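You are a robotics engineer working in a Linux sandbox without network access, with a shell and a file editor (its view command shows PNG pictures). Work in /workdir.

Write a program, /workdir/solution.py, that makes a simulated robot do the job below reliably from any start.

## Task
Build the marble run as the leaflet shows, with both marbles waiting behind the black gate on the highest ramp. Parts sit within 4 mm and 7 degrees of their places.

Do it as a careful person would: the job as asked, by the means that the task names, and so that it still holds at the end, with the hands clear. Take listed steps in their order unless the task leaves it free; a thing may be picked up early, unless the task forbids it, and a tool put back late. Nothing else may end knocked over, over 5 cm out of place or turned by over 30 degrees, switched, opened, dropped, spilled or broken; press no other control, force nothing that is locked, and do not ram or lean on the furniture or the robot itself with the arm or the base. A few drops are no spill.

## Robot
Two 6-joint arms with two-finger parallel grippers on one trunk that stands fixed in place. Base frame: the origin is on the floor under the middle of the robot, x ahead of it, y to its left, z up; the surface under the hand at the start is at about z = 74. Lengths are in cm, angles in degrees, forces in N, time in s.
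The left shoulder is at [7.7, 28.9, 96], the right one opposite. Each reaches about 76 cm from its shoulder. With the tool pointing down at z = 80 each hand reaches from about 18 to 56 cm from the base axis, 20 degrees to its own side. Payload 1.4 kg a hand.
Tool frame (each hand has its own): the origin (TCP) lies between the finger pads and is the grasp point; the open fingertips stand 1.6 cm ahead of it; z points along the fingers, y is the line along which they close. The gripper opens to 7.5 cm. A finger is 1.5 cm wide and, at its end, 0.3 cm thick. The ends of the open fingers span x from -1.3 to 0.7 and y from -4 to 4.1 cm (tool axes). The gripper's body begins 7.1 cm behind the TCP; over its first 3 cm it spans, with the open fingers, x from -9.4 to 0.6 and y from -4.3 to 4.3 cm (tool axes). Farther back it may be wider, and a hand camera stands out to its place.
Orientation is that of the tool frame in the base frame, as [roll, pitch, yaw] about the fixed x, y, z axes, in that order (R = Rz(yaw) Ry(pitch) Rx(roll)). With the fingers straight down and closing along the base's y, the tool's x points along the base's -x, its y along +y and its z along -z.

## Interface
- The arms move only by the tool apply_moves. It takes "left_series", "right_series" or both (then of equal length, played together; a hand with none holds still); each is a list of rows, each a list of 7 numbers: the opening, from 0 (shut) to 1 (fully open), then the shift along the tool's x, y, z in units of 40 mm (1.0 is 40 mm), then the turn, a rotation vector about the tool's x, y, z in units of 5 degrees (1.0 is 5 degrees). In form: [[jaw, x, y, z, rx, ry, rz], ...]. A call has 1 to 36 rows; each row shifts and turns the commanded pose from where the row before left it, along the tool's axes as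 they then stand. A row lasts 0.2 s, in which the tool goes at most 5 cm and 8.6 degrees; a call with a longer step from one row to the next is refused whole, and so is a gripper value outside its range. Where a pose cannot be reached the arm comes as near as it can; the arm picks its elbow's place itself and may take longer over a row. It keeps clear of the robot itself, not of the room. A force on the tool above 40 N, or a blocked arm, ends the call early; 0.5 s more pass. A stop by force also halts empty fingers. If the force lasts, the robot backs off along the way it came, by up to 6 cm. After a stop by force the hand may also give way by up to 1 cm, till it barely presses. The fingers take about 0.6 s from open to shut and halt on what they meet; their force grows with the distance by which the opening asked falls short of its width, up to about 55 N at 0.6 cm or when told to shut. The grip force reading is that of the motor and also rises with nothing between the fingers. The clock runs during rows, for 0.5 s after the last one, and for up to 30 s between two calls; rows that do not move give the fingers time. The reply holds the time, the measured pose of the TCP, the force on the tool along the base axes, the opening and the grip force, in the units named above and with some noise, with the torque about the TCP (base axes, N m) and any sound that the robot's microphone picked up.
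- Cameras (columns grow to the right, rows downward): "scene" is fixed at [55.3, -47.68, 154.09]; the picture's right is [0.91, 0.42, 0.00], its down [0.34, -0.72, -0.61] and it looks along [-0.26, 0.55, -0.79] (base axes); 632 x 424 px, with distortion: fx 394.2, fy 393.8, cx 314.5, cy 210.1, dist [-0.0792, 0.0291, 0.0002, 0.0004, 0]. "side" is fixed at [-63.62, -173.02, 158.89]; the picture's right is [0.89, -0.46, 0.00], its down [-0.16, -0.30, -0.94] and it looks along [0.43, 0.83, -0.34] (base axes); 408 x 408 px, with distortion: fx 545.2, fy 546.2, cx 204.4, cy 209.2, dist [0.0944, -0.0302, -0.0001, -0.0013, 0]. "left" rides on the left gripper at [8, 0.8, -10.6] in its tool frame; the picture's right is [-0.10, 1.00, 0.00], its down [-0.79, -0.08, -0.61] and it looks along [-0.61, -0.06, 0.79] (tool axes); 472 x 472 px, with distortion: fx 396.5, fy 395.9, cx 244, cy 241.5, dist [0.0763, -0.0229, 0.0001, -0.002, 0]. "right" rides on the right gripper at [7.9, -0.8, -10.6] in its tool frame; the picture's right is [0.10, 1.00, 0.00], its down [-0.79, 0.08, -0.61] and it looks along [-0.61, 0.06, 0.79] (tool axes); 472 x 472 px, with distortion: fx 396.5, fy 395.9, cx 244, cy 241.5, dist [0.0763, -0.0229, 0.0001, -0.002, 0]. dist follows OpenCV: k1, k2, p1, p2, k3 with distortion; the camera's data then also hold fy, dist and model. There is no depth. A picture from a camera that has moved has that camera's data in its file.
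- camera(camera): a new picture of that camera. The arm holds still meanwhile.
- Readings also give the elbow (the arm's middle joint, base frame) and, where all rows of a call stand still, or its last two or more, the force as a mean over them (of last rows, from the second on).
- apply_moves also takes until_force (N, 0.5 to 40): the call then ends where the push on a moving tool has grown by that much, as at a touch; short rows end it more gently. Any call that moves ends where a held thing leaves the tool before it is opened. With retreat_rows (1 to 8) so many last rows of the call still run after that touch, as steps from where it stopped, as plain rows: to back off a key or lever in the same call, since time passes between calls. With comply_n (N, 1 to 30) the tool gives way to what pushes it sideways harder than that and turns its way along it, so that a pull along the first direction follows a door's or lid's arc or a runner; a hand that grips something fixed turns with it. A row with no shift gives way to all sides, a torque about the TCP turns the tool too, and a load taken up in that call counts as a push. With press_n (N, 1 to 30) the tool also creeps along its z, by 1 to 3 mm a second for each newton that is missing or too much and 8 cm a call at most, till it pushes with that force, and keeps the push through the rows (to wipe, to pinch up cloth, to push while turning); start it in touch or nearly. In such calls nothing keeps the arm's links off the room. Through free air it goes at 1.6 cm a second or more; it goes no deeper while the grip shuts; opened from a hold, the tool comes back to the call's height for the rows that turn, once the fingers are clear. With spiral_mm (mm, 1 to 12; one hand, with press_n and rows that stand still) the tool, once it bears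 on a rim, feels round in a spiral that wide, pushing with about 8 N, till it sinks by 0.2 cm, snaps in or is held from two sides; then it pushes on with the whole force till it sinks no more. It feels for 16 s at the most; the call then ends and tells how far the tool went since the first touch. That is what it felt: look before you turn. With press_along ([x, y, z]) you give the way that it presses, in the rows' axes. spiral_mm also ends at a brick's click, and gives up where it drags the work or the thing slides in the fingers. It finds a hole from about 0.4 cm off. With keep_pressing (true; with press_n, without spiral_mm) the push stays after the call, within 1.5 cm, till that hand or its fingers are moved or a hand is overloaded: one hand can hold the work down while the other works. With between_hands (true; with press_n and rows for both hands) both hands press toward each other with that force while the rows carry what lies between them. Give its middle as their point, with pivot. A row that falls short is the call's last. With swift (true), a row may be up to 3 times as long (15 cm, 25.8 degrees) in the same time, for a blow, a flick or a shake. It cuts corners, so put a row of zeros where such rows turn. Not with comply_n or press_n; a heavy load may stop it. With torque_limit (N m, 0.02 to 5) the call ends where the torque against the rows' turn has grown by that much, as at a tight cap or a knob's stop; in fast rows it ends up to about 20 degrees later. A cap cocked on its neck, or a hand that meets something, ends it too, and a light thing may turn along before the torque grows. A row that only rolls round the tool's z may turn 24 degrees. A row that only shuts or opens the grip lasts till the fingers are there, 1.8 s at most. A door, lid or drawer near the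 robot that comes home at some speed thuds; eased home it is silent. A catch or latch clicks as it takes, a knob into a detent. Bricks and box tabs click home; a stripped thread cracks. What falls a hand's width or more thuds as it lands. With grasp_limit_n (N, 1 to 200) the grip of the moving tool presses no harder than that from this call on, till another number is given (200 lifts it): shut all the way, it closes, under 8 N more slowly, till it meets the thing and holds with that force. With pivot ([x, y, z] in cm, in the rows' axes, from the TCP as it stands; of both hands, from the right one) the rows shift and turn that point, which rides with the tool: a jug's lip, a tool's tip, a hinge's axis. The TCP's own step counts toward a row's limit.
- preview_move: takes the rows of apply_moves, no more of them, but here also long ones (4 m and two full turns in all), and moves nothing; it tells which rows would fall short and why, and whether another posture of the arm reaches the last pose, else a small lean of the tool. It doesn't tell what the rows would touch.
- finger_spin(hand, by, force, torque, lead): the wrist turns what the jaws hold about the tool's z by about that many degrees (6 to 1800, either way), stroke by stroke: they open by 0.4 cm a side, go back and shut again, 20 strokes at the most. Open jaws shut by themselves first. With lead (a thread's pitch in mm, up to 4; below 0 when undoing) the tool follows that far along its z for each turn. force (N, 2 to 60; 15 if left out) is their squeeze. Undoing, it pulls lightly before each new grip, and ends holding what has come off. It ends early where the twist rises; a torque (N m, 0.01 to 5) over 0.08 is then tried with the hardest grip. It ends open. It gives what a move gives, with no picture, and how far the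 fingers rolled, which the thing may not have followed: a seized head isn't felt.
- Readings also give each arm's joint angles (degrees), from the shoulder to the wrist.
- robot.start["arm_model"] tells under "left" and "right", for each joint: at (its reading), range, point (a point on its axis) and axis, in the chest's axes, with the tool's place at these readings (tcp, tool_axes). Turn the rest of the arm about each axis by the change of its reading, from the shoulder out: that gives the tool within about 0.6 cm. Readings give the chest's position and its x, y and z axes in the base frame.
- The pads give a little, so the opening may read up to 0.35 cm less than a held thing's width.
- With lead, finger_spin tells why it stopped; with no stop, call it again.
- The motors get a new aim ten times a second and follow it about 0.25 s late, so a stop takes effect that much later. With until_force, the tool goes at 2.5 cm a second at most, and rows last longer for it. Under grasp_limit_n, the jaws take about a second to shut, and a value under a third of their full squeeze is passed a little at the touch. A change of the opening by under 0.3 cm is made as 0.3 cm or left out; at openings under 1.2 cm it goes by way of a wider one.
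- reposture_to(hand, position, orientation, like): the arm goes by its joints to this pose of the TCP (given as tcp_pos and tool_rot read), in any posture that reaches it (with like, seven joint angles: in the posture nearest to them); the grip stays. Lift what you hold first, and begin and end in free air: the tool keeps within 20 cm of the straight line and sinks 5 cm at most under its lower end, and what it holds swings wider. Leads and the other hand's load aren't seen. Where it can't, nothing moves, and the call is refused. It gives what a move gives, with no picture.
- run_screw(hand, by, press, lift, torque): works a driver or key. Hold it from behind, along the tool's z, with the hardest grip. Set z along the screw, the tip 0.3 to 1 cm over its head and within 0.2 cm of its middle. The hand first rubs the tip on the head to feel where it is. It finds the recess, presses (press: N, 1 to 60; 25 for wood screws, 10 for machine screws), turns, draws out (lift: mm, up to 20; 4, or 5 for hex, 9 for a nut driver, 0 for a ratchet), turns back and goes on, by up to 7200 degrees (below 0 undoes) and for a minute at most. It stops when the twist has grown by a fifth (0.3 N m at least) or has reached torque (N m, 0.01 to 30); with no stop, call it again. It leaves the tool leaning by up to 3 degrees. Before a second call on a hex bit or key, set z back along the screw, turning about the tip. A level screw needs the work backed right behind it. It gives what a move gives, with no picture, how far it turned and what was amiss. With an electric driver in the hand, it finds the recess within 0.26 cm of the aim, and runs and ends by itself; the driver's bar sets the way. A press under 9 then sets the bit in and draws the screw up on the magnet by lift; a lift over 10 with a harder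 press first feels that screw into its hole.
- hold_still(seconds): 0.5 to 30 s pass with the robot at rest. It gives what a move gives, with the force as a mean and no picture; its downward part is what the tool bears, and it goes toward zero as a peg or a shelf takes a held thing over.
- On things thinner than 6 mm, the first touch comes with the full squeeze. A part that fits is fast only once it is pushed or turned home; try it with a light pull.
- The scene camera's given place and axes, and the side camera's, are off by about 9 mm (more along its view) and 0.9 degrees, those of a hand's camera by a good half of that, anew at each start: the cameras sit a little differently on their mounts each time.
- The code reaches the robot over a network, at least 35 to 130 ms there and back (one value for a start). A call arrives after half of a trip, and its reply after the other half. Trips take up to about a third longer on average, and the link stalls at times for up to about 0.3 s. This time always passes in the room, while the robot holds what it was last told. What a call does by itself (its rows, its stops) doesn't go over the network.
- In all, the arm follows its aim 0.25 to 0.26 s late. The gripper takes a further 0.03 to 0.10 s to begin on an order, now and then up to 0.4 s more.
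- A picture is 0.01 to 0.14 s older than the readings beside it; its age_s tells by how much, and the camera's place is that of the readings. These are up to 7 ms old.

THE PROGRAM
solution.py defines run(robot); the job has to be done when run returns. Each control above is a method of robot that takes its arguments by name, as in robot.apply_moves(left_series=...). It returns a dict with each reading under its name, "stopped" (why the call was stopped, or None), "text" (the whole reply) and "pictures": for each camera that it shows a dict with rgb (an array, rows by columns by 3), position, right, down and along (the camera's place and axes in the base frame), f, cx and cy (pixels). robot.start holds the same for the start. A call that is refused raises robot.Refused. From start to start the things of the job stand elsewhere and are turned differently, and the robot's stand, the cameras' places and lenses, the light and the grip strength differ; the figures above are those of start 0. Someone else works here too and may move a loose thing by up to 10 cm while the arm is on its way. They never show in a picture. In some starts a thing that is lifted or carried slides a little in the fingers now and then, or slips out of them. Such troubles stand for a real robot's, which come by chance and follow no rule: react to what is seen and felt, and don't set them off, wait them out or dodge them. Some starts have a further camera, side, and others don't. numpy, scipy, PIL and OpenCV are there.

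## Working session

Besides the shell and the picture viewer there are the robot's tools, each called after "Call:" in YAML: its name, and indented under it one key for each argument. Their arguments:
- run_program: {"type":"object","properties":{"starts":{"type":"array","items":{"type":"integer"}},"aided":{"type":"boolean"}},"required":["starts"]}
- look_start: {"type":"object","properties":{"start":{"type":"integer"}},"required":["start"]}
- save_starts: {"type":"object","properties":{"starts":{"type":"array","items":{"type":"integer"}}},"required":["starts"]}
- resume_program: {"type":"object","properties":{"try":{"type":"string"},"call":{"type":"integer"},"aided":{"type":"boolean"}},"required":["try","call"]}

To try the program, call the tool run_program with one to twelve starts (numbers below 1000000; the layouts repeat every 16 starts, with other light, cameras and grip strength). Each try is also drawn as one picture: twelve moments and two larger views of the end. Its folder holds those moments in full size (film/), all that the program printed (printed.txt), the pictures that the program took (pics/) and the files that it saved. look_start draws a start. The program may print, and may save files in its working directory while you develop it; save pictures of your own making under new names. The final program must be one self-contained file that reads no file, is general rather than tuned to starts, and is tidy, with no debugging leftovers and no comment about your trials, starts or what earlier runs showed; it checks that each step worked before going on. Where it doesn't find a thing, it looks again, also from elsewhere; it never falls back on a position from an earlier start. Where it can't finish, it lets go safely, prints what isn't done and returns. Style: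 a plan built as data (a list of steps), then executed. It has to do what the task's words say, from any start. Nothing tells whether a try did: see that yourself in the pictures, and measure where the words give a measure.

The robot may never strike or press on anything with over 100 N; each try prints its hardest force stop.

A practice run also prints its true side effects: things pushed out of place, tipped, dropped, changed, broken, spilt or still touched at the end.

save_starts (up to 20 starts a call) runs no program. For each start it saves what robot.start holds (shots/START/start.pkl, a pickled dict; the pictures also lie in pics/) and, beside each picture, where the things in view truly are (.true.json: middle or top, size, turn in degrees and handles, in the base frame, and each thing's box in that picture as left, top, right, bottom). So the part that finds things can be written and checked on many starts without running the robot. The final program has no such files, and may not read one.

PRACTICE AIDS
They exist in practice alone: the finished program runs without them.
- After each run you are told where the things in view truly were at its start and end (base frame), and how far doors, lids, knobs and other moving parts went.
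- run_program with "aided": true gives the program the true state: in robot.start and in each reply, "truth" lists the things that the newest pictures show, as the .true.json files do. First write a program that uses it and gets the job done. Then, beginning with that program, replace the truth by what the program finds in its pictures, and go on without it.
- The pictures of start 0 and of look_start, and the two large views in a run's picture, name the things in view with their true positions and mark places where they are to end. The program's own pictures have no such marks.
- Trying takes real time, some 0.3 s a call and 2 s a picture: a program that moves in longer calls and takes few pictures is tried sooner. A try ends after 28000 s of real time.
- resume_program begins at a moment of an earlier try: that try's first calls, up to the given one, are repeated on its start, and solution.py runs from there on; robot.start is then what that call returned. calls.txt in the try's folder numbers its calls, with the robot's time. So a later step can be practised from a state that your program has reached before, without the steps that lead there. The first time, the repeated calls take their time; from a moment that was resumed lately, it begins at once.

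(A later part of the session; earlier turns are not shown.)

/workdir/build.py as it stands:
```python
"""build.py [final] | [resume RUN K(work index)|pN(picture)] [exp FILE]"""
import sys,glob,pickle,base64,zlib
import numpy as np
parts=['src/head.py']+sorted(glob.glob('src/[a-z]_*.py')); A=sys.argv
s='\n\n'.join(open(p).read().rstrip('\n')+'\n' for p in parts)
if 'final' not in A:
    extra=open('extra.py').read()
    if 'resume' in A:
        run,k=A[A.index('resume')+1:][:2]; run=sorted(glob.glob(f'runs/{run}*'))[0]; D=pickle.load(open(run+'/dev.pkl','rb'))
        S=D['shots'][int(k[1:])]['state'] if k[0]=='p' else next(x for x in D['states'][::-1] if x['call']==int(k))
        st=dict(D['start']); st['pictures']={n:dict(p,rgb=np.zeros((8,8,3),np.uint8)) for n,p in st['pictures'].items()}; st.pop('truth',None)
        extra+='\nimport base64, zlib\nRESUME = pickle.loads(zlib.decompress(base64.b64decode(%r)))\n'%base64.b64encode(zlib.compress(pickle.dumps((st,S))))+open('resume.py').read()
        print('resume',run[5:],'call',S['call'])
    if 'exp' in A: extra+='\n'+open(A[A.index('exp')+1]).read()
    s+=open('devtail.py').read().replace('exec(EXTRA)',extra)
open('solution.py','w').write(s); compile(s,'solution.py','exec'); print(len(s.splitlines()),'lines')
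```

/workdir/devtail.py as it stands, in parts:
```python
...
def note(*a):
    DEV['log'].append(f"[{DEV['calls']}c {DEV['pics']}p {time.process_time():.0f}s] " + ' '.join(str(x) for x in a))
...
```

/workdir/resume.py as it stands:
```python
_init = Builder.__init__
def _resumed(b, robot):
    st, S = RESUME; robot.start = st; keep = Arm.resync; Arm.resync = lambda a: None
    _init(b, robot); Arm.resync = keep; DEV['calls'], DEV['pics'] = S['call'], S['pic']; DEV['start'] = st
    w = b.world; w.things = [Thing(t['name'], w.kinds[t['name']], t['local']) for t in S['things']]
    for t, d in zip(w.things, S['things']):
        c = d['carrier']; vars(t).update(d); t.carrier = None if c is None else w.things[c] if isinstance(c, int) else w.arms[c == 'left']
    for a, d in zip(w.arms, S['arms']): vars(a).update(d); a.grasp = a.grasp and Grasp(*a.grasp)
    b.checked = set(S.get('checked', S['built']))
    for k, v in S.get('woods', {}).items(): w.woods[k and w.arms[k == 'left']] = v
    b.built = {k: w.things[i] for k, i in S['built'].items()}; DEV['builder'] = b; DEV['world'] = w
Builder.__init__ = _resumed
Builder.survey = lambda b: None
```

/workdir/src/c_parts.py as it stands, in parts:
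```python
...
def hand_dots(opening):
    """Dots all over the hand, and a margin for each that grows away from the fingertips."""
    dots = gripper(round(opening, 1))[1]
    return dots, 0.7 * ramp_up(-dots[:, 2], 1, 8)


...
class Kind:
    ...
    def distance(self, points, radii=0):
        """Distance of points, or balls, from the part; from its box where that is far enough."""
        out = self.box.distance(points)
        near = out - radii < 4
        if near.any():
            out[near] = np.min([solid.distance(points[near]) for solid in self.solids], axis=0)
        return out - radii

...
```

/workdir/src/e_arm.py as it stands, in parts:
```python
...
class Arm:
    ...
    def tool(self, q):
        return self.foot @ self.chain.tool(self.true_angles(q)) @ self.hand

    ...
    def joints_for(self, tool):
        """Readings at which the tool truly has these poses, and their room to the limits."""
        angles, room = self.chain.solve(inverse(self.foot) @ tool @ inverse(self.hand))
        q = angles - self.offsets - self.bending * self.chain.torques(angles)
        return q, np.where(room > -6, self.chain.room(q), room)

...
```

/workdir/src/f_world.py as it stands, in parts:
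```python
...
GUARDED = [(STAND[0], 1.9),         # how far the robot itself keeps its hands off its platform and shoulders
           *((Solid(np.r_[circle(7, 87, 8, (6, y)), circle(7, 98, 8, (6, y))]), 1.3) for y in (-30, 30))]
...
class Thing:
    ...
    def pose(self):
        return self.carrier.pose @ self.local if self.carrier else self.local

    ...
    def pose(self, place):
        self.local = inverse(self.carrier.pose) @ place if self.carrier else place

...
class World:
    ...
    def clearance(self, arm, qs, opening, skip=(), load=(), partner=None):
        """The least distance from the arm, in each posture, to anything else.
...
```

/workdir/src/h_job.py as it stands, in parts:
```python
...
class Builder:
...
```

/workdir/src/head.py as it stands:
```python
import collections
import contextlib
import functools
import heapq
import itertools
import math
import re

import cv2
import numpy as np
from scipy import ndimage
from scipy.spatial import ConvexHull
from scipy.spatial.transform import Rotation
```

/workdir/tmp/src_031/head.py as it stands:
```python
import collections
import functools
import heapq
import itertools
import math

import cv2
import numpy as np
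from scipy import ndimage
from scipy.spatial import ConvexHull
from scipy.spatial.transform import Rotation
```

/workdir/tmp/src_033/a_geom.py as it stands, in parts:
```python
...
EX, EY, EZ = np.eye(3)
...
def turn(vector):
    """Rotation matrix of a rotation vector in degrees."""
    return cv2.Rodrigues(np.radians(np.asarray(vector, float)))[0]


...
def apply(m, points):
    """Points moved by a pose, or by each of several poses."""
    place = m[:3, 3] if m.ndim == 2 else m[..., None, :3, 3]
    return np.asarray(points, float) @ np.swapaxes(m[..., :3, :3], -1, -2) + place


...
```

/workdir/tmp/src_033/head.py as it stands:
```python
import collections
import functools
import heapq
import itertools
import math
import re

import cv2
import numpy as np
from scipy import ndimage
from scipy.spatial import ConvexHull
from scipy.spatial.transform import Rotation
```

```bash
cd /workdir && cat > tmp/x12.py <<'E'
def run(robot):
    b = Builder(robot); w = b.world; arm = w.arms[0]; C = np.array([17.2, -13.4, 75.25]); shown = False
    for op in (3.2,):
      for rho in (28, 35, 42, 49):
        for lean in (-15, 0, 15):
          for yaw in (-20, 0, 20):
            z = np.array([-np.sin(np.radians(rho)), 0, -np.cos(np.radians(rho))]); x = -EY
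            R = turn(yaw * EZ) @ np.c_[x, np.cross(z, x), z] @ turn(lean * EY)
            dxs = np.array([6, 3, 2.4, 1.8, 1.4, 1.0, 0.6, 0.3, 0, -0.3, -0.6, -1.0])
            T = np.array([pose(C + dx * EX + (4 * EZ if dx > 5 else 0), R) @ pose((0.1, 0, -1.3)) for dx in dxs]); q, room = arm.joints_for(T)
            rows = arm.rows([*np.linspace(arm.aim, q[0], 5), *q[1:]], op)
            text = robot.preview_move(right_series=rows.tolist())['text']
            if not shown: note(text[:900]); shown = True
            bad = [int(k) for k in re.findall(r'\b(\d+) \(', text.partition('fall short')[2])]
            last = [dx for k, dx in enumerate(dxs) if k + 4 not in bad]
            dots, _ = hand_dots(op); w.daring = 5; k = list(dxs).index(min(last)) if last else 0
            note(rho, lean, yaw, 'least dx', min(last, default=None), 'guard there %.1f' % GUARDED[0][0].distance(apply(arm.chain.tool(q[k]), dots)).min(), 'clear %.1f' % w.clearance(arm, q[8:9], op)[0])
E
python3 build.py resume 035_start12 41 exp tmp/x12.py
```

```text
resume 035_start12 call 41
2801 lines
```

Call:
resume_program:
  try: "035_start12"
  call: 41
  aided: true

```text
start 12: the program ran to its end; ended at 136 s after 36 calls; force stops 0; side effects: none; picture: runs/036_start12/film.png
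truly, at the start (base frame, cm): marble run base middle [36.3, -6.2, 75.5], turned -168.0 degrees; catch cup middle [32.6, -25.5, 76.3], turned -96.0 degrees; red post middle [46.1, -26.4, 83.2], turned -96.0 degrees; wooden ramp middle [24.5, 16.9, 78.4], turned -68.0 degrees; yellow post middle [45.3, -33.8, 81.4], turned -96.0 degrees; wooden ramp middle [30.5, 19.3, 78.4], turned -68.0 degrees; green post middle [40.1, -25.8, 79.6], turned -96.0 degrees; wooden ramp middle [36.4, 21.7, 78.4], turned -68.0 degrees; blue post middle [39.4, -33.2, 77.8], turned -96.0 degrees; wooden ramp middle [41.0, 25.2, 78.1], turned 111.0 degrees; start gate middle [31.8, -33.5, 76.7], turned -96.0 degrees; glass marble middle [17.2, -13.4, 75.2], turned -176.0 degrees; glass marble middle [24.7, -30.7, 76.3], turned -96.0 degrees; ramp board middle [32.7, 20.2, 75.6], turned -68.0 degrees; post board middle [34.7, -29.2, 75.1], turned -96.0 degrees; marble run leaflet middle [68.0, -6.0, 87.3], turned -73.0 degrees
truly, at the end (base frame, cm): marble run base middle [36.3, -6.2, 75.5], turned -168.0 degrees; catch cup middle [32.6, -25.5, 76.3], turned -96.0 degrees; red post middle [46.1, -26.4, 83.2], turned -96.0 degrees; wooden ramp middle [24.5, 16.9, 78.4], turned -68.0 degrees; yellow post middle [45.3, -33.8, 81.4], turned -96.0 degrees; wooden ramp middle [30.5, 19.3, 78.4], turned -68.0 degrees; green post middle [40.1, -25.8, 79.6], turned -96.0 degrees; wooden ramp middle [36.4, 21.7, 78.4], turned -68.0 degrees; blue post middle [39.4, -33.2, 77.8], turned -96.0 degrees; wooden ramp middle [41.0, 25.2, 78.1], turned 111.0 degrees; start gate middle [31.8, -33.5, 76.7], turned -96.0 degrees; glass marble middle [17.2, -13.4, 75.2], turned -176.0 degrees; glass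 marble middle [24.7, -30.7, 76.3], turned -96.0 degrees; ramp board middle [32.7, 20.2, 75.6], turned -68.0 degrees
[77c 15p 2s] end, robot time 0
```

```bash
cd /workdir && cut -c1-700 runs/036_start12/log.txt | sed 's/^\[[^]]*\] //'
```

```text
right hand would fall short: row 7, 8, 9, 10, 11, 12, 13, 14, 15 (row 7: the arm would meet the robot's body; short by 0.8 cm and 0.0 degrees; no clear posture reaches the last pose from here)
28 -15 -20 least dx -0.6 guard there -1.4 clear -0.8
28 -15 0 least dx -0.6 guard there 0.1 clear 0.0
28 -15 20 least dx -0.6 guard there -0.6 clear -0.5
28 0 -20 least dx -0.6 guard there 0.0 clear 0.1
28 0 0 least dx -0.6 guard there 0.2 clear 0.1
28 0 20 least dx -0.6 guard there -2.4 clear -2.3
28 15 -20 least dx -0.6 guard there 0.4 clear 0.0
28 15 0 least dx -0.6 guard there -0.5 clear -0.4
28 15 20 least dx -0.6 guard there -3.0 clear -2.7
35 -15 -20 least dx -0.6 guard there -0.5 clear -0.2
35 -15 0 least dx -0.6 guard there 0.6 clear -0.2
35 -15 20 least dx -0.6 guard there 0.6 clear -0.2
35 0 -20 least dx -0.6 guard there 0.6 clear -0.0
35 0 0 least dx -0.6 guard there 0.7 clear -0.0
35 0 20 least dx -0.6 guard there -1.4 clear -1.2
35 15 -20 least dx -0.6 guard there 0.7 clear -0.3
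35 15 0 least dx -0.6 guard there 0.3 clear -0.1
35 15 20 least dx -0.6 guard there -2.7 clear -2.2
42 -15 -20 least dx -0.6 guard there 0.3 clear -0.3
42 -15 0 least dx -0.6 guard there 0.9 clear -0.3
42 -15 20 least dx -0.6 guard there 1.3 clear -0.3
42 0 -20 least dx -0.6 guard there 0.9 clear -0.2
42 0 0 least dx -0.6 guard there 1.1 clear -0.2
42 0 20 least dx -0.6 guard there -0.4 clear -0.2
42 15 -20 least dx -0.6 guard there 1.2 clear -1.1
42 15 0 least dx -0.6 guard there 1.1 clear -0.3
42 15 20 least dx -0.6 guard there -1.8 clear -2.2
49 -15 -20 least dx -0.6 guard there 0.9 clear -0.4
49 -15 0 least dx -0.6 guard there 1.4 clear -0.4
49 -15 20 least dx -0.6 guard there 1.5 clear -0.4
49 0 -20 least dx -0.6 guard there 1.4 clear -0.3
49 0 0 least dx -0.6 guard there 1.5 clear -0.3
49 0 20 least dx -0.6 guard there 0.6 clear -0.3
49 15 -20 least dx -0.6 guard there 1.5 clear -1.8
49 15 0 least dx -0.6 guard there 1.4 clear -0.8
49 15 20 least dx -0.6 guard there -1.7 clear -1.7
end, robot time 0
```

```bash
cd /workdir && ls && wc -l src/* && cat tmp/x12.py
```

```text
ba.py
build.py
cmp.py
dev.py
devtail.py
edit.py
explib.py
explib2.py
extra.py
kin.py
lg
mont.py
pics
replay.py
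resume.py
runs
shots
solution.py
src
st
start0
tmp
view.py
   140 src/a_geom.py
   492 src/b_vision.py
   269 src/c_parts.py
   102 src/d_chain.py
   257 src/e_arm.py
   408 src/f_world.py
   306 src/g_plan.py
   654 src/h_job.py
    13 src/head.py
  2641 total
def run(robot):
    b = Builder(robot); w = b.world; arm = w.arms[0]; C = np.array([17.2, -13.4, 75.25]); shown = False
    for op in (3.2,):
      for rho in (28, 35, 42, 49):
        for lean in (-15, 0, 15):
          for yaw in (-20, 0, 20):
            z = np.array([-np.sin(np.radians(rho)), 0, -np.cos(np.radians(rho))]); x = -EY
            R = turn(yaw * EZ) @ np.c_[x, np.cross(z, x), z] @ turn(lean * EY)
            dxs = np.array([6, 3, 2.4, 1.8, 1.4, 1.0, 0.6, 0.3, 0, -0.3, -0.6, -1.0])
            T = np.array([pose(C + dx * EX + (4 * EZ if dx > 5 else 0), R) @ pose((0.1, 0, -1.3)) for dx in dxs]); q, room = arm.joints_for(T)
            rows = arm.rows([*np.linspace(arm.aim, q[0], 5), *q[1:]], op)
            text = robot.preview_move(right_series=rows.tolist())['text']
            if not shown: note(text[:900]); shown = True
            bad = [int(k) for k in re.findall(r'\b(\d+) \(', text.partition('fall short')[2])]
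            last = [dx for k, dx in enumerate(dxs) if k + 4 not in bad]
            dots, _ = hand_dots(op); w.daring = 5; k = list(dxs).index(min(last)) if last else 0
            note(rho, lean, yaw, 'least dx', min(last, default=None), 'guard there %.1f' % GUARDED[0][0].distance(apply(arm.chain.tool(q[k]), dots)).min(), 'clear %.1f' % w.clearance(arm, q[8:9], op)[0])
```

```bash
cd /workdir && cat src/head.py src/h_job.py
```

```text
import collections
import contextlib
import functools
import heapq
import itertools
import math
import re

import cv2
import numpy as np
from scipy import ndimage
from scipy.spatial import ConvexHull
from scipy.spatial.transform import Rotation
# ---------------------------------------------------------------- the leaflet as data

# seat: the part's pose on what it rests on; depth: how far it goes into or over that;
# foot: the point of the part that enters first; play: how well that has to be aimed;
# wobble: how far it may then sit off (cm across, cm up, degrees of tilt and of turn);
# let_go: where it is released, from its seat, if it is to roll there by itself.
Step = collections.namedtuple('Step', 'label part on seat depth foot play wobble let_go', defaults=[None])


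def post_and_ramp(colour):
    post, half = colour + ' post', POSTS[colour] / 2
    return [Step(post, post, 'base', SOCKETS[colour] @ flat(0, 0, half - SOCKET_DEPTH),
                 SOCKET_DEPTH + 0.1, (0, 0, -half), 0.045, (0.04, 0.02, 0.3, 1)),
            Step('ramp on the ' + post, 'ramp', post, flat(0, 0, half - COLLAR_DEPTH),
                 COLLAR_DEPTH, (0, 0, 0), 0.045, (0.12, 0.1, 1.2, 1.5))]


def marble_step(label, x):
    seat, start = (apply(TROUGH, (along, 0, FLOOR + MARBLE + 0.01)) for along in (x, -2.0))
    return Step(label, 'marble', TOP_RAMP, pose(seat), 0, (0, 0, 0), 0.12, (0.2, 0.1, 0.1, 0.1),
                start - seat + 1.4 * EZ)


FLOOR, TOP_RAMP = 0.31, 'ramp on the red post'
PLAN = [Step('cup', 'cup', 'base', flat(*RING, 0), 0.42, (0, 0, 0), 0.04, (0.08, 0.04, 0.4, 0.1)),
        *post_and_ramp('blue'), *post_and_ramp('green'), *post_and_ramp('yellow'), *post_and_ramp('red'),
        Step('gate', 'gate', TOP_RAMP, pose(apply(TROUGH, (SLOT, 0, FLOOR))),
             1.27, (0, 0, 0), 0.04, (0.1, 0.06, 3, 1.5)),
        marble_step('first marble', SLOT - 0.2 - MARBLE),
        marble_step('second marble', SLOT - 0.2 - 3 * MARBLE)]
STEPS = {step.label: step for step in PLAN}


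# ---------------------------------------------------------------- doing the job

MOUNT_SPREAD = (0.3, 0.3, 0.5, 0.3, 0.3, 0.3)
MISFIT = 4.5                # standard deviations by which a sight may disagree with the others
PATIENCE = 8                # how often a step may go wrong
HOVER = 0.7                 # how far above its mouth a part is lined up


class Builder:
    def __init__(self, robot):
        self.world = World(robot)
        self.planner = Planner(self.world)
        eye = Picture(robot.start['pictures']['scene']).eye[:3, 3]
        self.parks = {arm: self.planner.park(arm, eye) for arm in self.world.arms}
        self.built, self.checked, self.unfound = {}, set(), set()

    # -- getting about

    def travel(self, arm, *goals):
        """Go to the first of some postures to which there is a way."""
        for goal, caution in itertools.product(goals, (1.0, 0.35)):
            legs = self.planner.way(arm, goal, caution)
            if legs:
                for path, pace in legs:
                    arm.follow(path, pace)
                return
        raise Trouble(f'no free way for the {arm.name} arm')

    def reach(self, arm, tool):
        q, room = arm.joints_for(tool)
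        if room < 1:
            raise Trouble(f'the {arm.name} arm cannot reach that far')
        self.travel(arm, q)

    def park(self, arm):
        if np.abs(arm.q - self.parks[arm]).max() > 3:
            self.travel(arm, self.parks[arm], *PARKS)

    # -- getting to know the table

    def calibrate(self, arm):
        """Learn the errors of an arm from pictures of the base, which has to stand still meanwhile."""
        world, base, other = self.world, self.built['base'], self.world.other(arm)
        self.park(other)
        given, doubt = base.pose, 0.01 if other.calibrated else 3.0
        sights, views, visited, misfit = [], [], [], 0
        for opening in (7.5, 5.0, 3.0, 6.5, 4.0, 7.5, 5.5, 7.0):
            qs = self.planner.viewpoints(arm, base.pose[:3, 3], (24, 29, 34), 3.0 if sights else 5.0)
            if sights:
                novelty = np.linalg.norm((qs[:, None] - visited) * (1, 1, 1, 1, 1, 0.5), axis=2).min(axis=1)
                order = np.argsort(-novelty)[len(qs) // 8:]
            else:
                order = np.argsort(np.abs(qs[:, 4:] - (90, 0)).sum(axis=1))[len(views):]
            arm.opening = opening
            self.travel(arm, *qs[order[:9:3]])
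            picture = world.look(arm)
            visited.append(arm.q)
            views.append((picture, finger_edges(arm.width), []))
            fit = world.find_base(picture, 1.0 if sights else 2.0)
            if fit:
                world.learn_colours(picture, fit.poses[base])
                sights.append((arm.q, inverse(picture.eye) @ fit.poses[base], fit.cover))
                base.pose, misfit = arm.calibrate(sights, given, doubt)
            if len(sights) == 5 or misfit > MISFIT:
                break
        self.fit_mount(arm, views)
        if sights:
            base.pose, misfit = arm.calibrate(sights, given, doubt)
        if (other.calibrated and self.relocate() > 1.2) or misfit > MISFIT or len(sights) < 3:
            arm.set_errors(0 * arm.errors)
            raise Trouble(f'the {arm.name} hand does not find the base standing still')
        arm.calibrated, base.doubt = True, 0.3

    @staticmethod
    def fit_mount(arm, views):
        """Correct the pose of a hand's camera by how it sees the fingers."""
        fit = Fit(views, lambda x: [inverse(arm.mount @ nudge(x))] * len(views), MOUNT_SPREAD, 4000)
        arm.mount = arm.mount @ nudge(fit.x)

    def relocate(self):
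        """Find the base afresh, and tell by how many cm it has moved."""
        base = self.built['base']
        for nth in range(5):
            picture = self.overlook(base.centre, 34, nth)
            fit = picture and self.world.find_base(picture, 2.0)
            if fit:
                distance, angle = gap(base.pose, fit.poses[base])
                base.pose, base.doubt = fit.poses[base], 0.3
                return max(distance, angle / 3)
        raise Trouble('the base is not to be seen')

    def overlook(self, point, distance=34, nth=0):
        """A picture of a point from above, by the hand on its side if that can."""
        for arm in sorted(self.world.arms[::1 if point[1] < 0 else -1], key=lambda arm: not arm.calibrated):
            qs = self.planner.viewpoints(arm, point, (distance, distance + 6), 3.0)
            if len(qs):
                plain = np.abs(qs[:, 4:] - (90, 0)).sum(axis=1) + np.arange(len(qs))
                order = self.planner.random.permutation(len(qs)) if nth else np.argsort(plain)
                self.park(self.world.other(arm))
                arm.opening = 7.5
                self.travel(arm, *qs[order[:3]])
                return self.world.look(arm)
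        return None

    def rise(self, arm):
        """Lift a hand clear of the parts before they are known."""
        arm.follow(np.array([arm.q, arm.q - np.eye(6)[1] * 12]), 3.0)

    def overview(self, names):
        """Find things with the scene camera, which is aligned by whatever is well known."""
        world = self.world
        for arm in world.arms:
            self.park(arm)
        scene = world.look()
        world.things = [thing for thing in world.things if thing.doubt < 0.5]
        for base in world.named('base'):
            world.learn_colours(scene, base.pose)
        world.discover(scene, names)
        if world.missing('base') and not self.inspect('base'):
            raise Trouble('the base is not to be seen')
        self.built['base'], = world.named('base')

    def inspect(self, name):
        """Find a fixture afresh with a hand's camera, and the parts that it holds."""
        world, known = self.world, self.world.named(name)
        area = np.reshape(FIXTURES[name], (2, 2)).T
        parts = [thing for thing in world.things if world.under(thing) in known]
        for nth in range(8):
            spot = known[0].centre[:2] if known and nth < 3 else self.planner.random.uniform(*area)
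            picture = self.overlook(np.r_[spot, BOARD + 3], 34, nth)
            if picture:
                world.things = [thing for thing in world.things if thing not in known]
                world.discover(picture, [name])
                for board in world.named(name):
                    for thing in parts:
                        thing.pose = board.pose @ inverse(known[0].pose) @ thing.pose
                    self.examine(picture, [part for part in HOMES if HOMES[part][0] == name], False)
                    return True
                world.things += known
        return False

    def survey(self):
        """Find the base, the boards and the parts, and calibrate both arms."""
        right, left = self.world.arms
        plain = [*FIXTURES, *(name for name in PARTS if name not in ('gate', 'ramp'))]
        for chore, item in [(self.rise, right), (self.rise, left), (self.overview, plain),
                            (self.calibrate, right), (self.overview, plain), (self.inspect, 'post board'),
                            (self.calibrate, left), (self.inspect, 'ramp board')]:
            for tries_left in (2, 1, 0):
                try:
                    chore(item)
                    break
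                except Trouble as trouble:
                    print(trouble)
                    if not tries_left:
                        raise

    def lost(self):
        return [name for name in PARTS if self.world.missing(name) and name not in self.unfound]

    def search(self):
        """Look for missing parts where they last were, with the scene camera, then all over the table."""
        world = self.world
        for name in self.lost():
            if name in world.last_seen:
                self.examine(self.overlook(world.last_seen.pop(name), 32), self.lost())
        if self.lost():
            for arm in world.arms:
                self.park(arm)
            scene = world.look()
            for fallen in (False, True):
                for name in self.lost():
                    for hint in world.hints(scene, name, fallen):
                        if world.missing(name):
                            self.examine(self.overlook(hint, 26), self.lost(), fallen)
        for nth, spot in itertools.product(range(2), TOUR):
            if self.lost():
                self.examine(self.overlook(np.array([*spot, BOARD]), 34, nth), self.lost())
        self.unfound.update(self.lost())
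        world.mirages = [thing for thing in world.mirages if thing.name not in self.unfound]

    def examine(self, picture, names, fallen=True):
        """Check the known parts against a picture, and look in it for missing ones."""
        if picture:
            lost = self.lost()
            self.world.review(picture, [thing for thing in self.world.things if thing.name in PARTS])
            names = [*names, *(name for name in self.lost() if name not in lost)]
            self.world.discover(picture, names)
            if fallen:
                self.world.discover(picture, names, True)

    # -- close looks

    def seated(self, thing, step, times=1.0):
        """Set a part's pose to its seat, and give the freedom that it has there."""
        across, up, tilt, yaw = times * np.array(step.wobble)
        thing.pose = self.built[step.on].pose @ step.seat
        return Freedom([thing], pose(thing.centre), (across, across, up, tilt, tilt, yaw))

    def sight_build(self, picture, focus='base'):
        """Bring the pose of the base and all on it up to date, as this hand sees it from here."""
        world, base, thing = self.world, self.built['base'], self.built[focus]
        group = [base, *world.carried(base)]
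        centre = pose((picture.arm.pose[:3, 3] + base.centre) / 2)
        freedoms = [] if thing is base else [self.seated(thing, STEPS[focus])]
        for reach in (0.2, 1.0):
            whole = Freedom(group, centre, reach * np.array([1, 1, 1, 1.5, 1.5, 2]))
            fit = world.refit(picture, whole, *freedoms)
            if fit.count < 30:
                return None
            if fit.match > 0.42:
                base.pose, thing.pose = fit.poses[base], fit.poses[thing]
                return fit
        base.doubt = 3.0
        raise Trouble('the base is not where it was')

    def sight_held(self, picture, thing, settled=False):
        """Bring a held part's pose up to date; it may have slid or turned between the pads.

        A settled pose is given up only for one that fits clearly better.
        """
        arm, refit, before = thing.carrier, self.world.refit, thing.local
        least = EXPECTED * GOOD_MATCH[thing.name]

        def tried(reach, start=arm.centred(before)):
            thing.local = start
            found = refit(picture, thing.slipping(reach))
            thing.local = before
            return found

        def merit(found):
            return found.match - 0.03 * gap(found.poses[thing], thing.pose)[0]

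        kept = refit(picture, Freedom([thing], thing.pose, [1e-3] * 6), tries=0)
        fit, wider = tried(0.2), tried(0.8)
        if wider.match > max(fit.match + 0.04, least):
            fit = wider
        if gap(fit.poses[thing], thing.pose)[0] > 0.5:
            ray, slid = unit(PAD - arm.mount[:3, 3]) * (1, 0, 1), inverse(arm.pose) @ fit.poses[thing]
            fit = max(fit, *(tried(0.3, pose(k * ray) @ slid) for k in (-1.2, -0.6, 0.6, 1.2)), key=merit)
        if fit.match < kept.match + (0.06 if settled else -0.05):
            fit = kept
        if fit.count > 20 and fit.match < least:
            swings = (swung(arm.centred(before), np.r_[0 * EY, angle * EY], PAD) for angle in range(-90, 91, 15))
            fit = max((tried(0.8, start) for start in swings), key=lambda fit: fit.score)
            if fit.match < GOOD_MATCH[thing.name]:
                fit = kept
                if not settled:
                    thing.doubt += 1
                    raise Trouble(f'the {thing.name} is not seen in the hand')
        thing.pose, thing.doubt = fit.poses[thing], 0.3
        return fit

    def sight_offered(self, picture, thing):
        """Bring a part that the other hand holds out up to date, as this hand sees it."""
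        frame = pose(thing.centre, picture.eye[:3, :3])
        fits = [self.world.refit(picture, Freedom([thing], frame, (reach, reach, 0.3, 1.5, 1.5, 1.5)), tries=1200)
                for reach in (0.5, 1.2)]
        fit = fits[int(fits[1].match > fits[0].match + 0.04)]
        if fit.match < EXPECTED * GOOD_MATCH[thing.name] or fit.count < 12:
            raise Trouble(f'the {thing.name} is not seen in the other hand')
        thing.pose = fit.poses[thing]
        return fit

    def sight_loose(self, picture, thing):
        """Bring a part that is to be taken up to date."""
        world, ground = self.world, self.world.under(thing)
        if ground is self.built['base']:
            self.sight_build(picture)
< truncated lines 316-332 >
...orld.refit(picture, self.seated(thing, step, times)) for times in (1, 8))
        if wider.match > max(fit.match + 0.08, GOOD_MATCH[thing.name]):
            fit = wider
        if fit.count < 20 or fit.share < 0.2:
            return 'hidden', None
        if fit.match < EXPECTED * GOOD_MATCH[thing.name]:
            return 'gone' if fit.share > 0.45 else 'hidden', None
        place, ray = fit.poses[thing], unit(thing.centre - picture.eye[:3, 3])
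        off = apply(place, thing.kind.middle) - thing.centre
        off -= 0.65 * (off @ ray) * ray             # distance is what a camera judges worst
        near = np.linalg.norm(off) < max(0.35, 3.5 * step.wobble[0]) and gap(thing.pose, place)[1] < 6.5
        return 'right' if near else 'askew', place

    # -- handling

    def approach(self, hold, thing, sight):
        """Bring the open hand round a part, looking twice on the way, and shut it."""
        world, arm, grasp, away = self.world, hold.arm, hold.grasp, hold.away
        thing.relabel(hold.turn)
        arm.opening, effort = grasp.opening, self.planner.key(arm, thing.pose @ grasp.tool)
        self.planner.failed[effort] += 1
        self.reach(arm, away(thing.pose @ grasp.tool, LOOK_BACK))
        tips = hand_dots(0)[0]
        near = next((back for back in (3, 4, 5)
                     if thing.kind.distance(apply(away(grasp.tool, back), tips)).min() > 0.8), 6)
        for back in (near, 0):
            picture, expected = world.look(arm), thing.centre
            sight(picture, thing)
            if back:
                world.review(picture, [other for other in world.things if other is not thing and
                                       other.name in PARTS and np.linalg.norm(other.centre - expected) < 14])
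            path = arm.line(thing.pose @ grasp.tool)
            if (np.linalg.norm(thing.centre - expected) > 2
                    or world.clearance(arm, path, grasp.opening, [thing]).min() < -self.planner.slack):
                raise Trouble(f'the way to the {thing.name} is not as planned')
            if back:
                arm.opening = self.planner.opening(arm, grasp, thing, path)
            goal = away(thing.pose @ grasp.tool, back)
            arm.slide(goal, 0.9 if back else 0.6)
            for _ in range(4):
                if arm.trim(goal, PAD, (0.2, 0.2, 0.3) if back else (0.12, 0.12, 0.3), 2.5):
                    break
        opening = arm.opening
        if np.linalg.norm(arm.miss(goal, PAD, False)[0][:3]) < 0.7:
            arm.grip(0, thing.kind.force)
        if abs(arm.width - grasp.width) > 0.35 or arm.width < 0.15:
            arm.grip(opening)
            arm.retreat(away, LOOK_BACK)
            raise Trouble(f'the {thing.name} was not gripped as meant')
        self.planner.failed[effort] -= 1
        thing.pass_to(arm)
        arm.grasp = grasp
        thing.local = arm.centred(thing.local)

    def let_go(self, arm, thing, away):
        arm.grip(self.planner.opening(arm, arm.grasp, thing, arm.line(away(arm.pose, LOOK_BACK), True)))
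        if thing.carrier is arm:
            thing.pass_to(None)
        arm.retreat(away, LOOK_BACK)

    def take(self, hold, thing):
        arm = hold.arm
        self.park(self.world.other(arm))
        self.approach(hold, thing, self.sight_loose)
        arm.retreat(raised if thing.kind.lift else hold.away, LIFT)
        self.sight_held(self.world.look(arm), thing)

    def hand_over(self, hold, thing, offer):
        giver = thing.carrier
        self.park(hold.arm)
        self.travel(giver, offer)
        self.sight_held(self.world.look(giver), thing)
        held = thing.local
        try:
            self.approach(hold, thing, self.sight_offered)
        except Trouble:
            thing.local = held @ hold.turn
            raise
        self.let_go(giver, thing, backed)
        self.park(giver)
        self.sight_held(self.world.look(hold.arm), thing)

    def seat(self, step):
        """Where a step's part is let go, in the room."""
        place = self.built[step.on].pose @ step.seat
        return place if step.let_go is None else place @ pose(step.let_go)

    def put(self, hold, thing, step):
        arm, world = hold.arm, self.world
        thing.relabel(inverse(hold.turn))
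        placing = Placing(self, thing, step)
        self.planner.failed[self.planner.key(arm, placing.goal(0))] += 1
        self.park(world.other(arm))
        self.reach(arm, placing.goal(step.depth + 3))
        placing.sight(False)
        arm.grasp = arm.grasp._replace(cost=arm.grasp.cost + 4)     # a second time, a new grip may do better
        placing.insert()
        self.park(world.other(arm))
        self.let_go(arm, thing, hold.away)
        thing.pass_to(self.built['base'])
        self.built[step.label] = thing
        if self.verdict(world.look(arm), step)[0] == 'right':
            self.checked.add(step.label)

    def check(self, step):
        """Look from several sides whether a built part sits right; other parts in sight count too."""
        thing, verdicts, place = self.built[step.label], collections.Counter(), None
        for nth in range(4):
            picture = self.overlook(thing.centre, 28, nth)
            verdict, seen = self.verdict(picture, step) if picture else ('hidden', None)
            verdicts[verdict] += 1
            place = place if seen is None else seen
            if verdict == 'right' or verdicts['askew'] > 1:
                break
        if not verdicts['right'] and verdicts['askew'] + verdicts['gone'] > 1:
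            del self.built[step.label]
            thing.pass_to(None)
            self.checked -= {step.on, PLAN[PLAN.index(step) - 1].label}
            if place is None:
                self.world.forget(thing)
            else:
                thing.pose = place
            raise Trouble(f'the {thing.name} does not sit as the leaflet shows')
        self.checked.add(step.label)
        self.checked.update(other.label for other in PLAN if picture and other.label not in self.checked
                            and other.label in self.built and self.verdict(picture, other)[0] == 'right')

    def lay_down(self, thing):
        """Free a hand by laying its part on a free place."""
        arm, (place, away) = thing.carrier, self.planner.resting_site(thing)
        tool = raised(place, 2.0 * (thing.doubt > 1)) @ inverse(thing.local)
        self.park(self.world.other(arm))
        self.reach(arm, raised(tool, LIFT))
        arm.slide(tool, 0.6)
        self.let_go(arm, thing, away)
        thing.doubt = 0.3
        self.world.forget(thing)

    # -- the course of the job

    def held(self):
        return [thing for thing in self.world.things if thing.carrier in self.world.arms]

    def work(self, step):
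        """One action toward a step of the plan."""
        world = self.world
        if step.label in self.built:
            return self.check(step)
        for thing in self.held():
            if thing.name != step.part or thing.doubt > 2:
                self.lay_down(thing)
        if not self.held():
            self.unfound.discard(step.part)
            self.search()
        world.settle()
        things = [thing for thing in world.named(step.part) if thing not in self.built.values()]
        things = self.held() or sorted(things, key=lambda thing: -abs(thing.centre[1]))
        seat = self.seat(step)
        site = Site(seat, step.depth + 3, apply(seat, step.foot) + (step.depth + 0.3) * EZ)
        thing, actions = self.planner.choose(things, site)
        if not actions:
            for thing in things:
                (self.lay_down if thing.carrier else world.forget)(thing)
            raise Trouble(f'no way to bring a {step.part} to its place')
        verb, hold, offer = actions[0]
        if verb == 'take':
            self.take(hold, thing)
        elif verb == 'pass':
            self.hand_over(hold, thing, offer)
        else:
            self.put(hold, thing, step)

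    def recover(self):
        """After trouble: note what has left the hands, and find again the fixtures that may have moved."""
        world, base = self.world, self.built['base']
        for thing in self.held():
            arm = thing.carrier
            arm.grip(0, thing.kind.force)
            if arm.width < max(arm.grasp.width - 0.8, 0.15):
                world.forget(thing)
        if base.doubt > 1.2:
            self.relocate()
        for name in BOARDS:
            if any(board.doubt > 1.2 for board in world.named(name)):
                self.inspect(name)

    def build(self):
        """Work through the plan; a step that goes wrong is looked at afresh."""
        troubles, troubled = collections.Counter(), False
        while to_do := [step for step in PLAN if step.label not in self.checked]:
            try:
                if troubled:
                    troubled = False
                    self.recover()
                self.work(to_do[0])
            except Trouble as trouble:
                print(f'{to_do[0].label}: {trouble}')
                troubles[to_do[0].label] += 1
                troubled = True
                if troubles[to_do[0].label] > PATIENCE:
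                    raise

    def finish(self):
        """Leave the hands empty and clear, and tell what is not done."""
        chores = [(self.lay_down, thing) for thing in self.held()]
        for chore, item in chores + [(self.park, arm) for arm in self.world.arms]:
            try:
                chore(item)
            except Trouble as trouble:
                print(trouble)
        undone = [step.label for step in PLAN if step.label not in self.checked]
        print('Not done: ' + ', '.join(undone) if undone else 'The marble run is built.')


class Placing:
    """A held part on its way into its seat, steered by the hand's camera.

    A camera judges distance worst. Where that tells, the other hand helps by looking from the side.
    """

    def __init__(self, builder, thing, step):
        self.builder, self.world, self.thing, self.step = builder, builder.world, thing, step
        self.arm, self.helper = thing.carrier, None
        self.bias = np.eye(4)           # the part's pose as the helper sees it, on its seeming one
        self.offset = np.zeros(3)       # how far beside the mouth the try is aimed

    def goal(self, height):
        """The tool's pose that has the part so high over its seat."""
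        place = pose(self.offset + height * EZ) @ self.builder.seat(self.step)
        return place @ inverse(self.thing.local @ self.bias)

    @property
    def foot(self):
        return apply(self.thing.local @ self.bias, self.step.foot)

    @property
    def height(self):
        return (apply(self.arm.pose, self.foot) - apply(self.goal(0), self.foot))[2]

    @property
    def ray(self):
        """The way in which the hand's camera sees the part's foot."""
        return self.arm.pose[:3, :3] @ unit(self.foot - self.arm.mount[:3, 3])

    def sight(self, settled=True):
        picture = self.world.look(self.arm)
        if not (settled and self.thing.edge_on):
            self.builder.sight_held(picture, self.thing, settled)
        self.builder.sight_build(picture, self.step.on)
        if self.helper:
            self.sight_aside(self.world.look(self.helper))

    def sight_aside(self, picture):
        """Take from the helper's picture how much nearer or farther the part is than it seems."""
        world, thing, base = self.world, self.thing, self.builder.built['base']
        if world.realign(picture, [base, *world.carried(base)], (0.4, 0.4, 0.5, 0.7, 0.7, 0.7)).match > 0.4:
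            ray, up = self.ray, unit(np.cross(self.ray, self.arm.pose[:3, 1]))
            frame = pose(apply(thing.pose, self.step.foot), np.c_[ray, np.cross(up, ray), up])
            spread = (0.5, 0.04, 0.5, 0.3, 6, 0.3) if thing.edge_on else (0.5, 0.04, 0.15, 0.3, 1.5, 0.3)
            fit = world.refit(picture, Freedom([thing], frame, spread), tries=1500)
            if fit.count > 15 and fit.match > 0.85 * GOOD_MATCH[thing.name]:
                self.bias = inverse(thing.pose) @ fit.poses[thing]

    def call_helper(self):
        """Bring the other hand to a new side view, if there is one."""
        other, foot = self.world.other(self.arm), apply(self.arm.pose, self.foot)
        qs = self.builder.planner.side_views(other, self.thing, foot, self.ray)
        with contextlib.suppress(Trouble):
            other.opening = 7.5
            self.builder.travel(other, *[q for q in qs if np.abs(q - other.q).max() > 25][:4])
            self.helper = other

    def line_up(self, height, sinking):
        near = self.step.play * np.array([1, 1, 3])
        for _ in range(10):
            self.sight()
            if (sinking and self.height < height
                    or self.arm.trim(self.goal(height), self.foot, near, 1.5, sinking)):
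                break

    def press(self, height):
        self.arm.slide(self.goal(height), 0.35, free=False)
        self.arm.relax()
        self.sight()

    def enter(self):
        """Line the part up just over the mouth and press it home."""
        arm, mouth = self.arm, self.step.depth
        q, _ = arm.joints_for(self.goal(mouth))
        q[1] += HOVER / arm.chain.slopes(q, apply(self.goal(mouth), self.foot))[2, 1]
        arm.slide(arm.tool(q), 0.6)
        self.line_up(mouth, True)
        arm.sink(self.foot, max(self.height - mouth + 0.35, 0.1))
        self.press(mouth - 1.0)
        for beyond in (0.4, 0.9):
            if 0.2 < self.height < mouth - 0.2:
                self.press(-beyond)

    def seek(self):
        """Try for the mouth, first where it seems to be, then a little nearer and farther."""
        mouth = self.step.depth
        for nth, offset in enumerate((0, 0, -0.1, 0.1, 0, -0.25, 0.25, -0.4, 0.4)):
            if not offset and (nth or self.ray[2] > -0.6 or self.thing.edge_on):
                self.call_helper()
                self.sight()
            self.offset = unit(self.ray * (1, 1, 0)) * offset
            self.enter()
            if self.height < min(0.35, mouth * (0.3 + 0.08 * nth)):
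                return
            self.arm.slide(self.goal(mouth + 1.6), 0.6)
            self.sight()
        raise Trouble(f'the {self.thing.name} does not go in')

    def insert(self):
        """Bring the part to where it is let go; after trouble, draw it straight up again."""
        try:
            if self.step.depth:
                self.seek()
            else:
                self.arm.slide(self.goal(0), 0.6)
                self.line_up(0, False)
        except Trouble:
            self.arm.retreat(raised, self.step.depth + 3)
            raise


def run(robot):
    builder = Builder(robot)
    try:
        builder.survey()
        builder.build()
        builder.checked -= {step.label for step in PLAN if step.part in ('cup', 'ramp', 'marble')}
        builder.build()
    except Trouble as trouble:
        print(f'Giving up: {trouble}')
    builder.finish()
```

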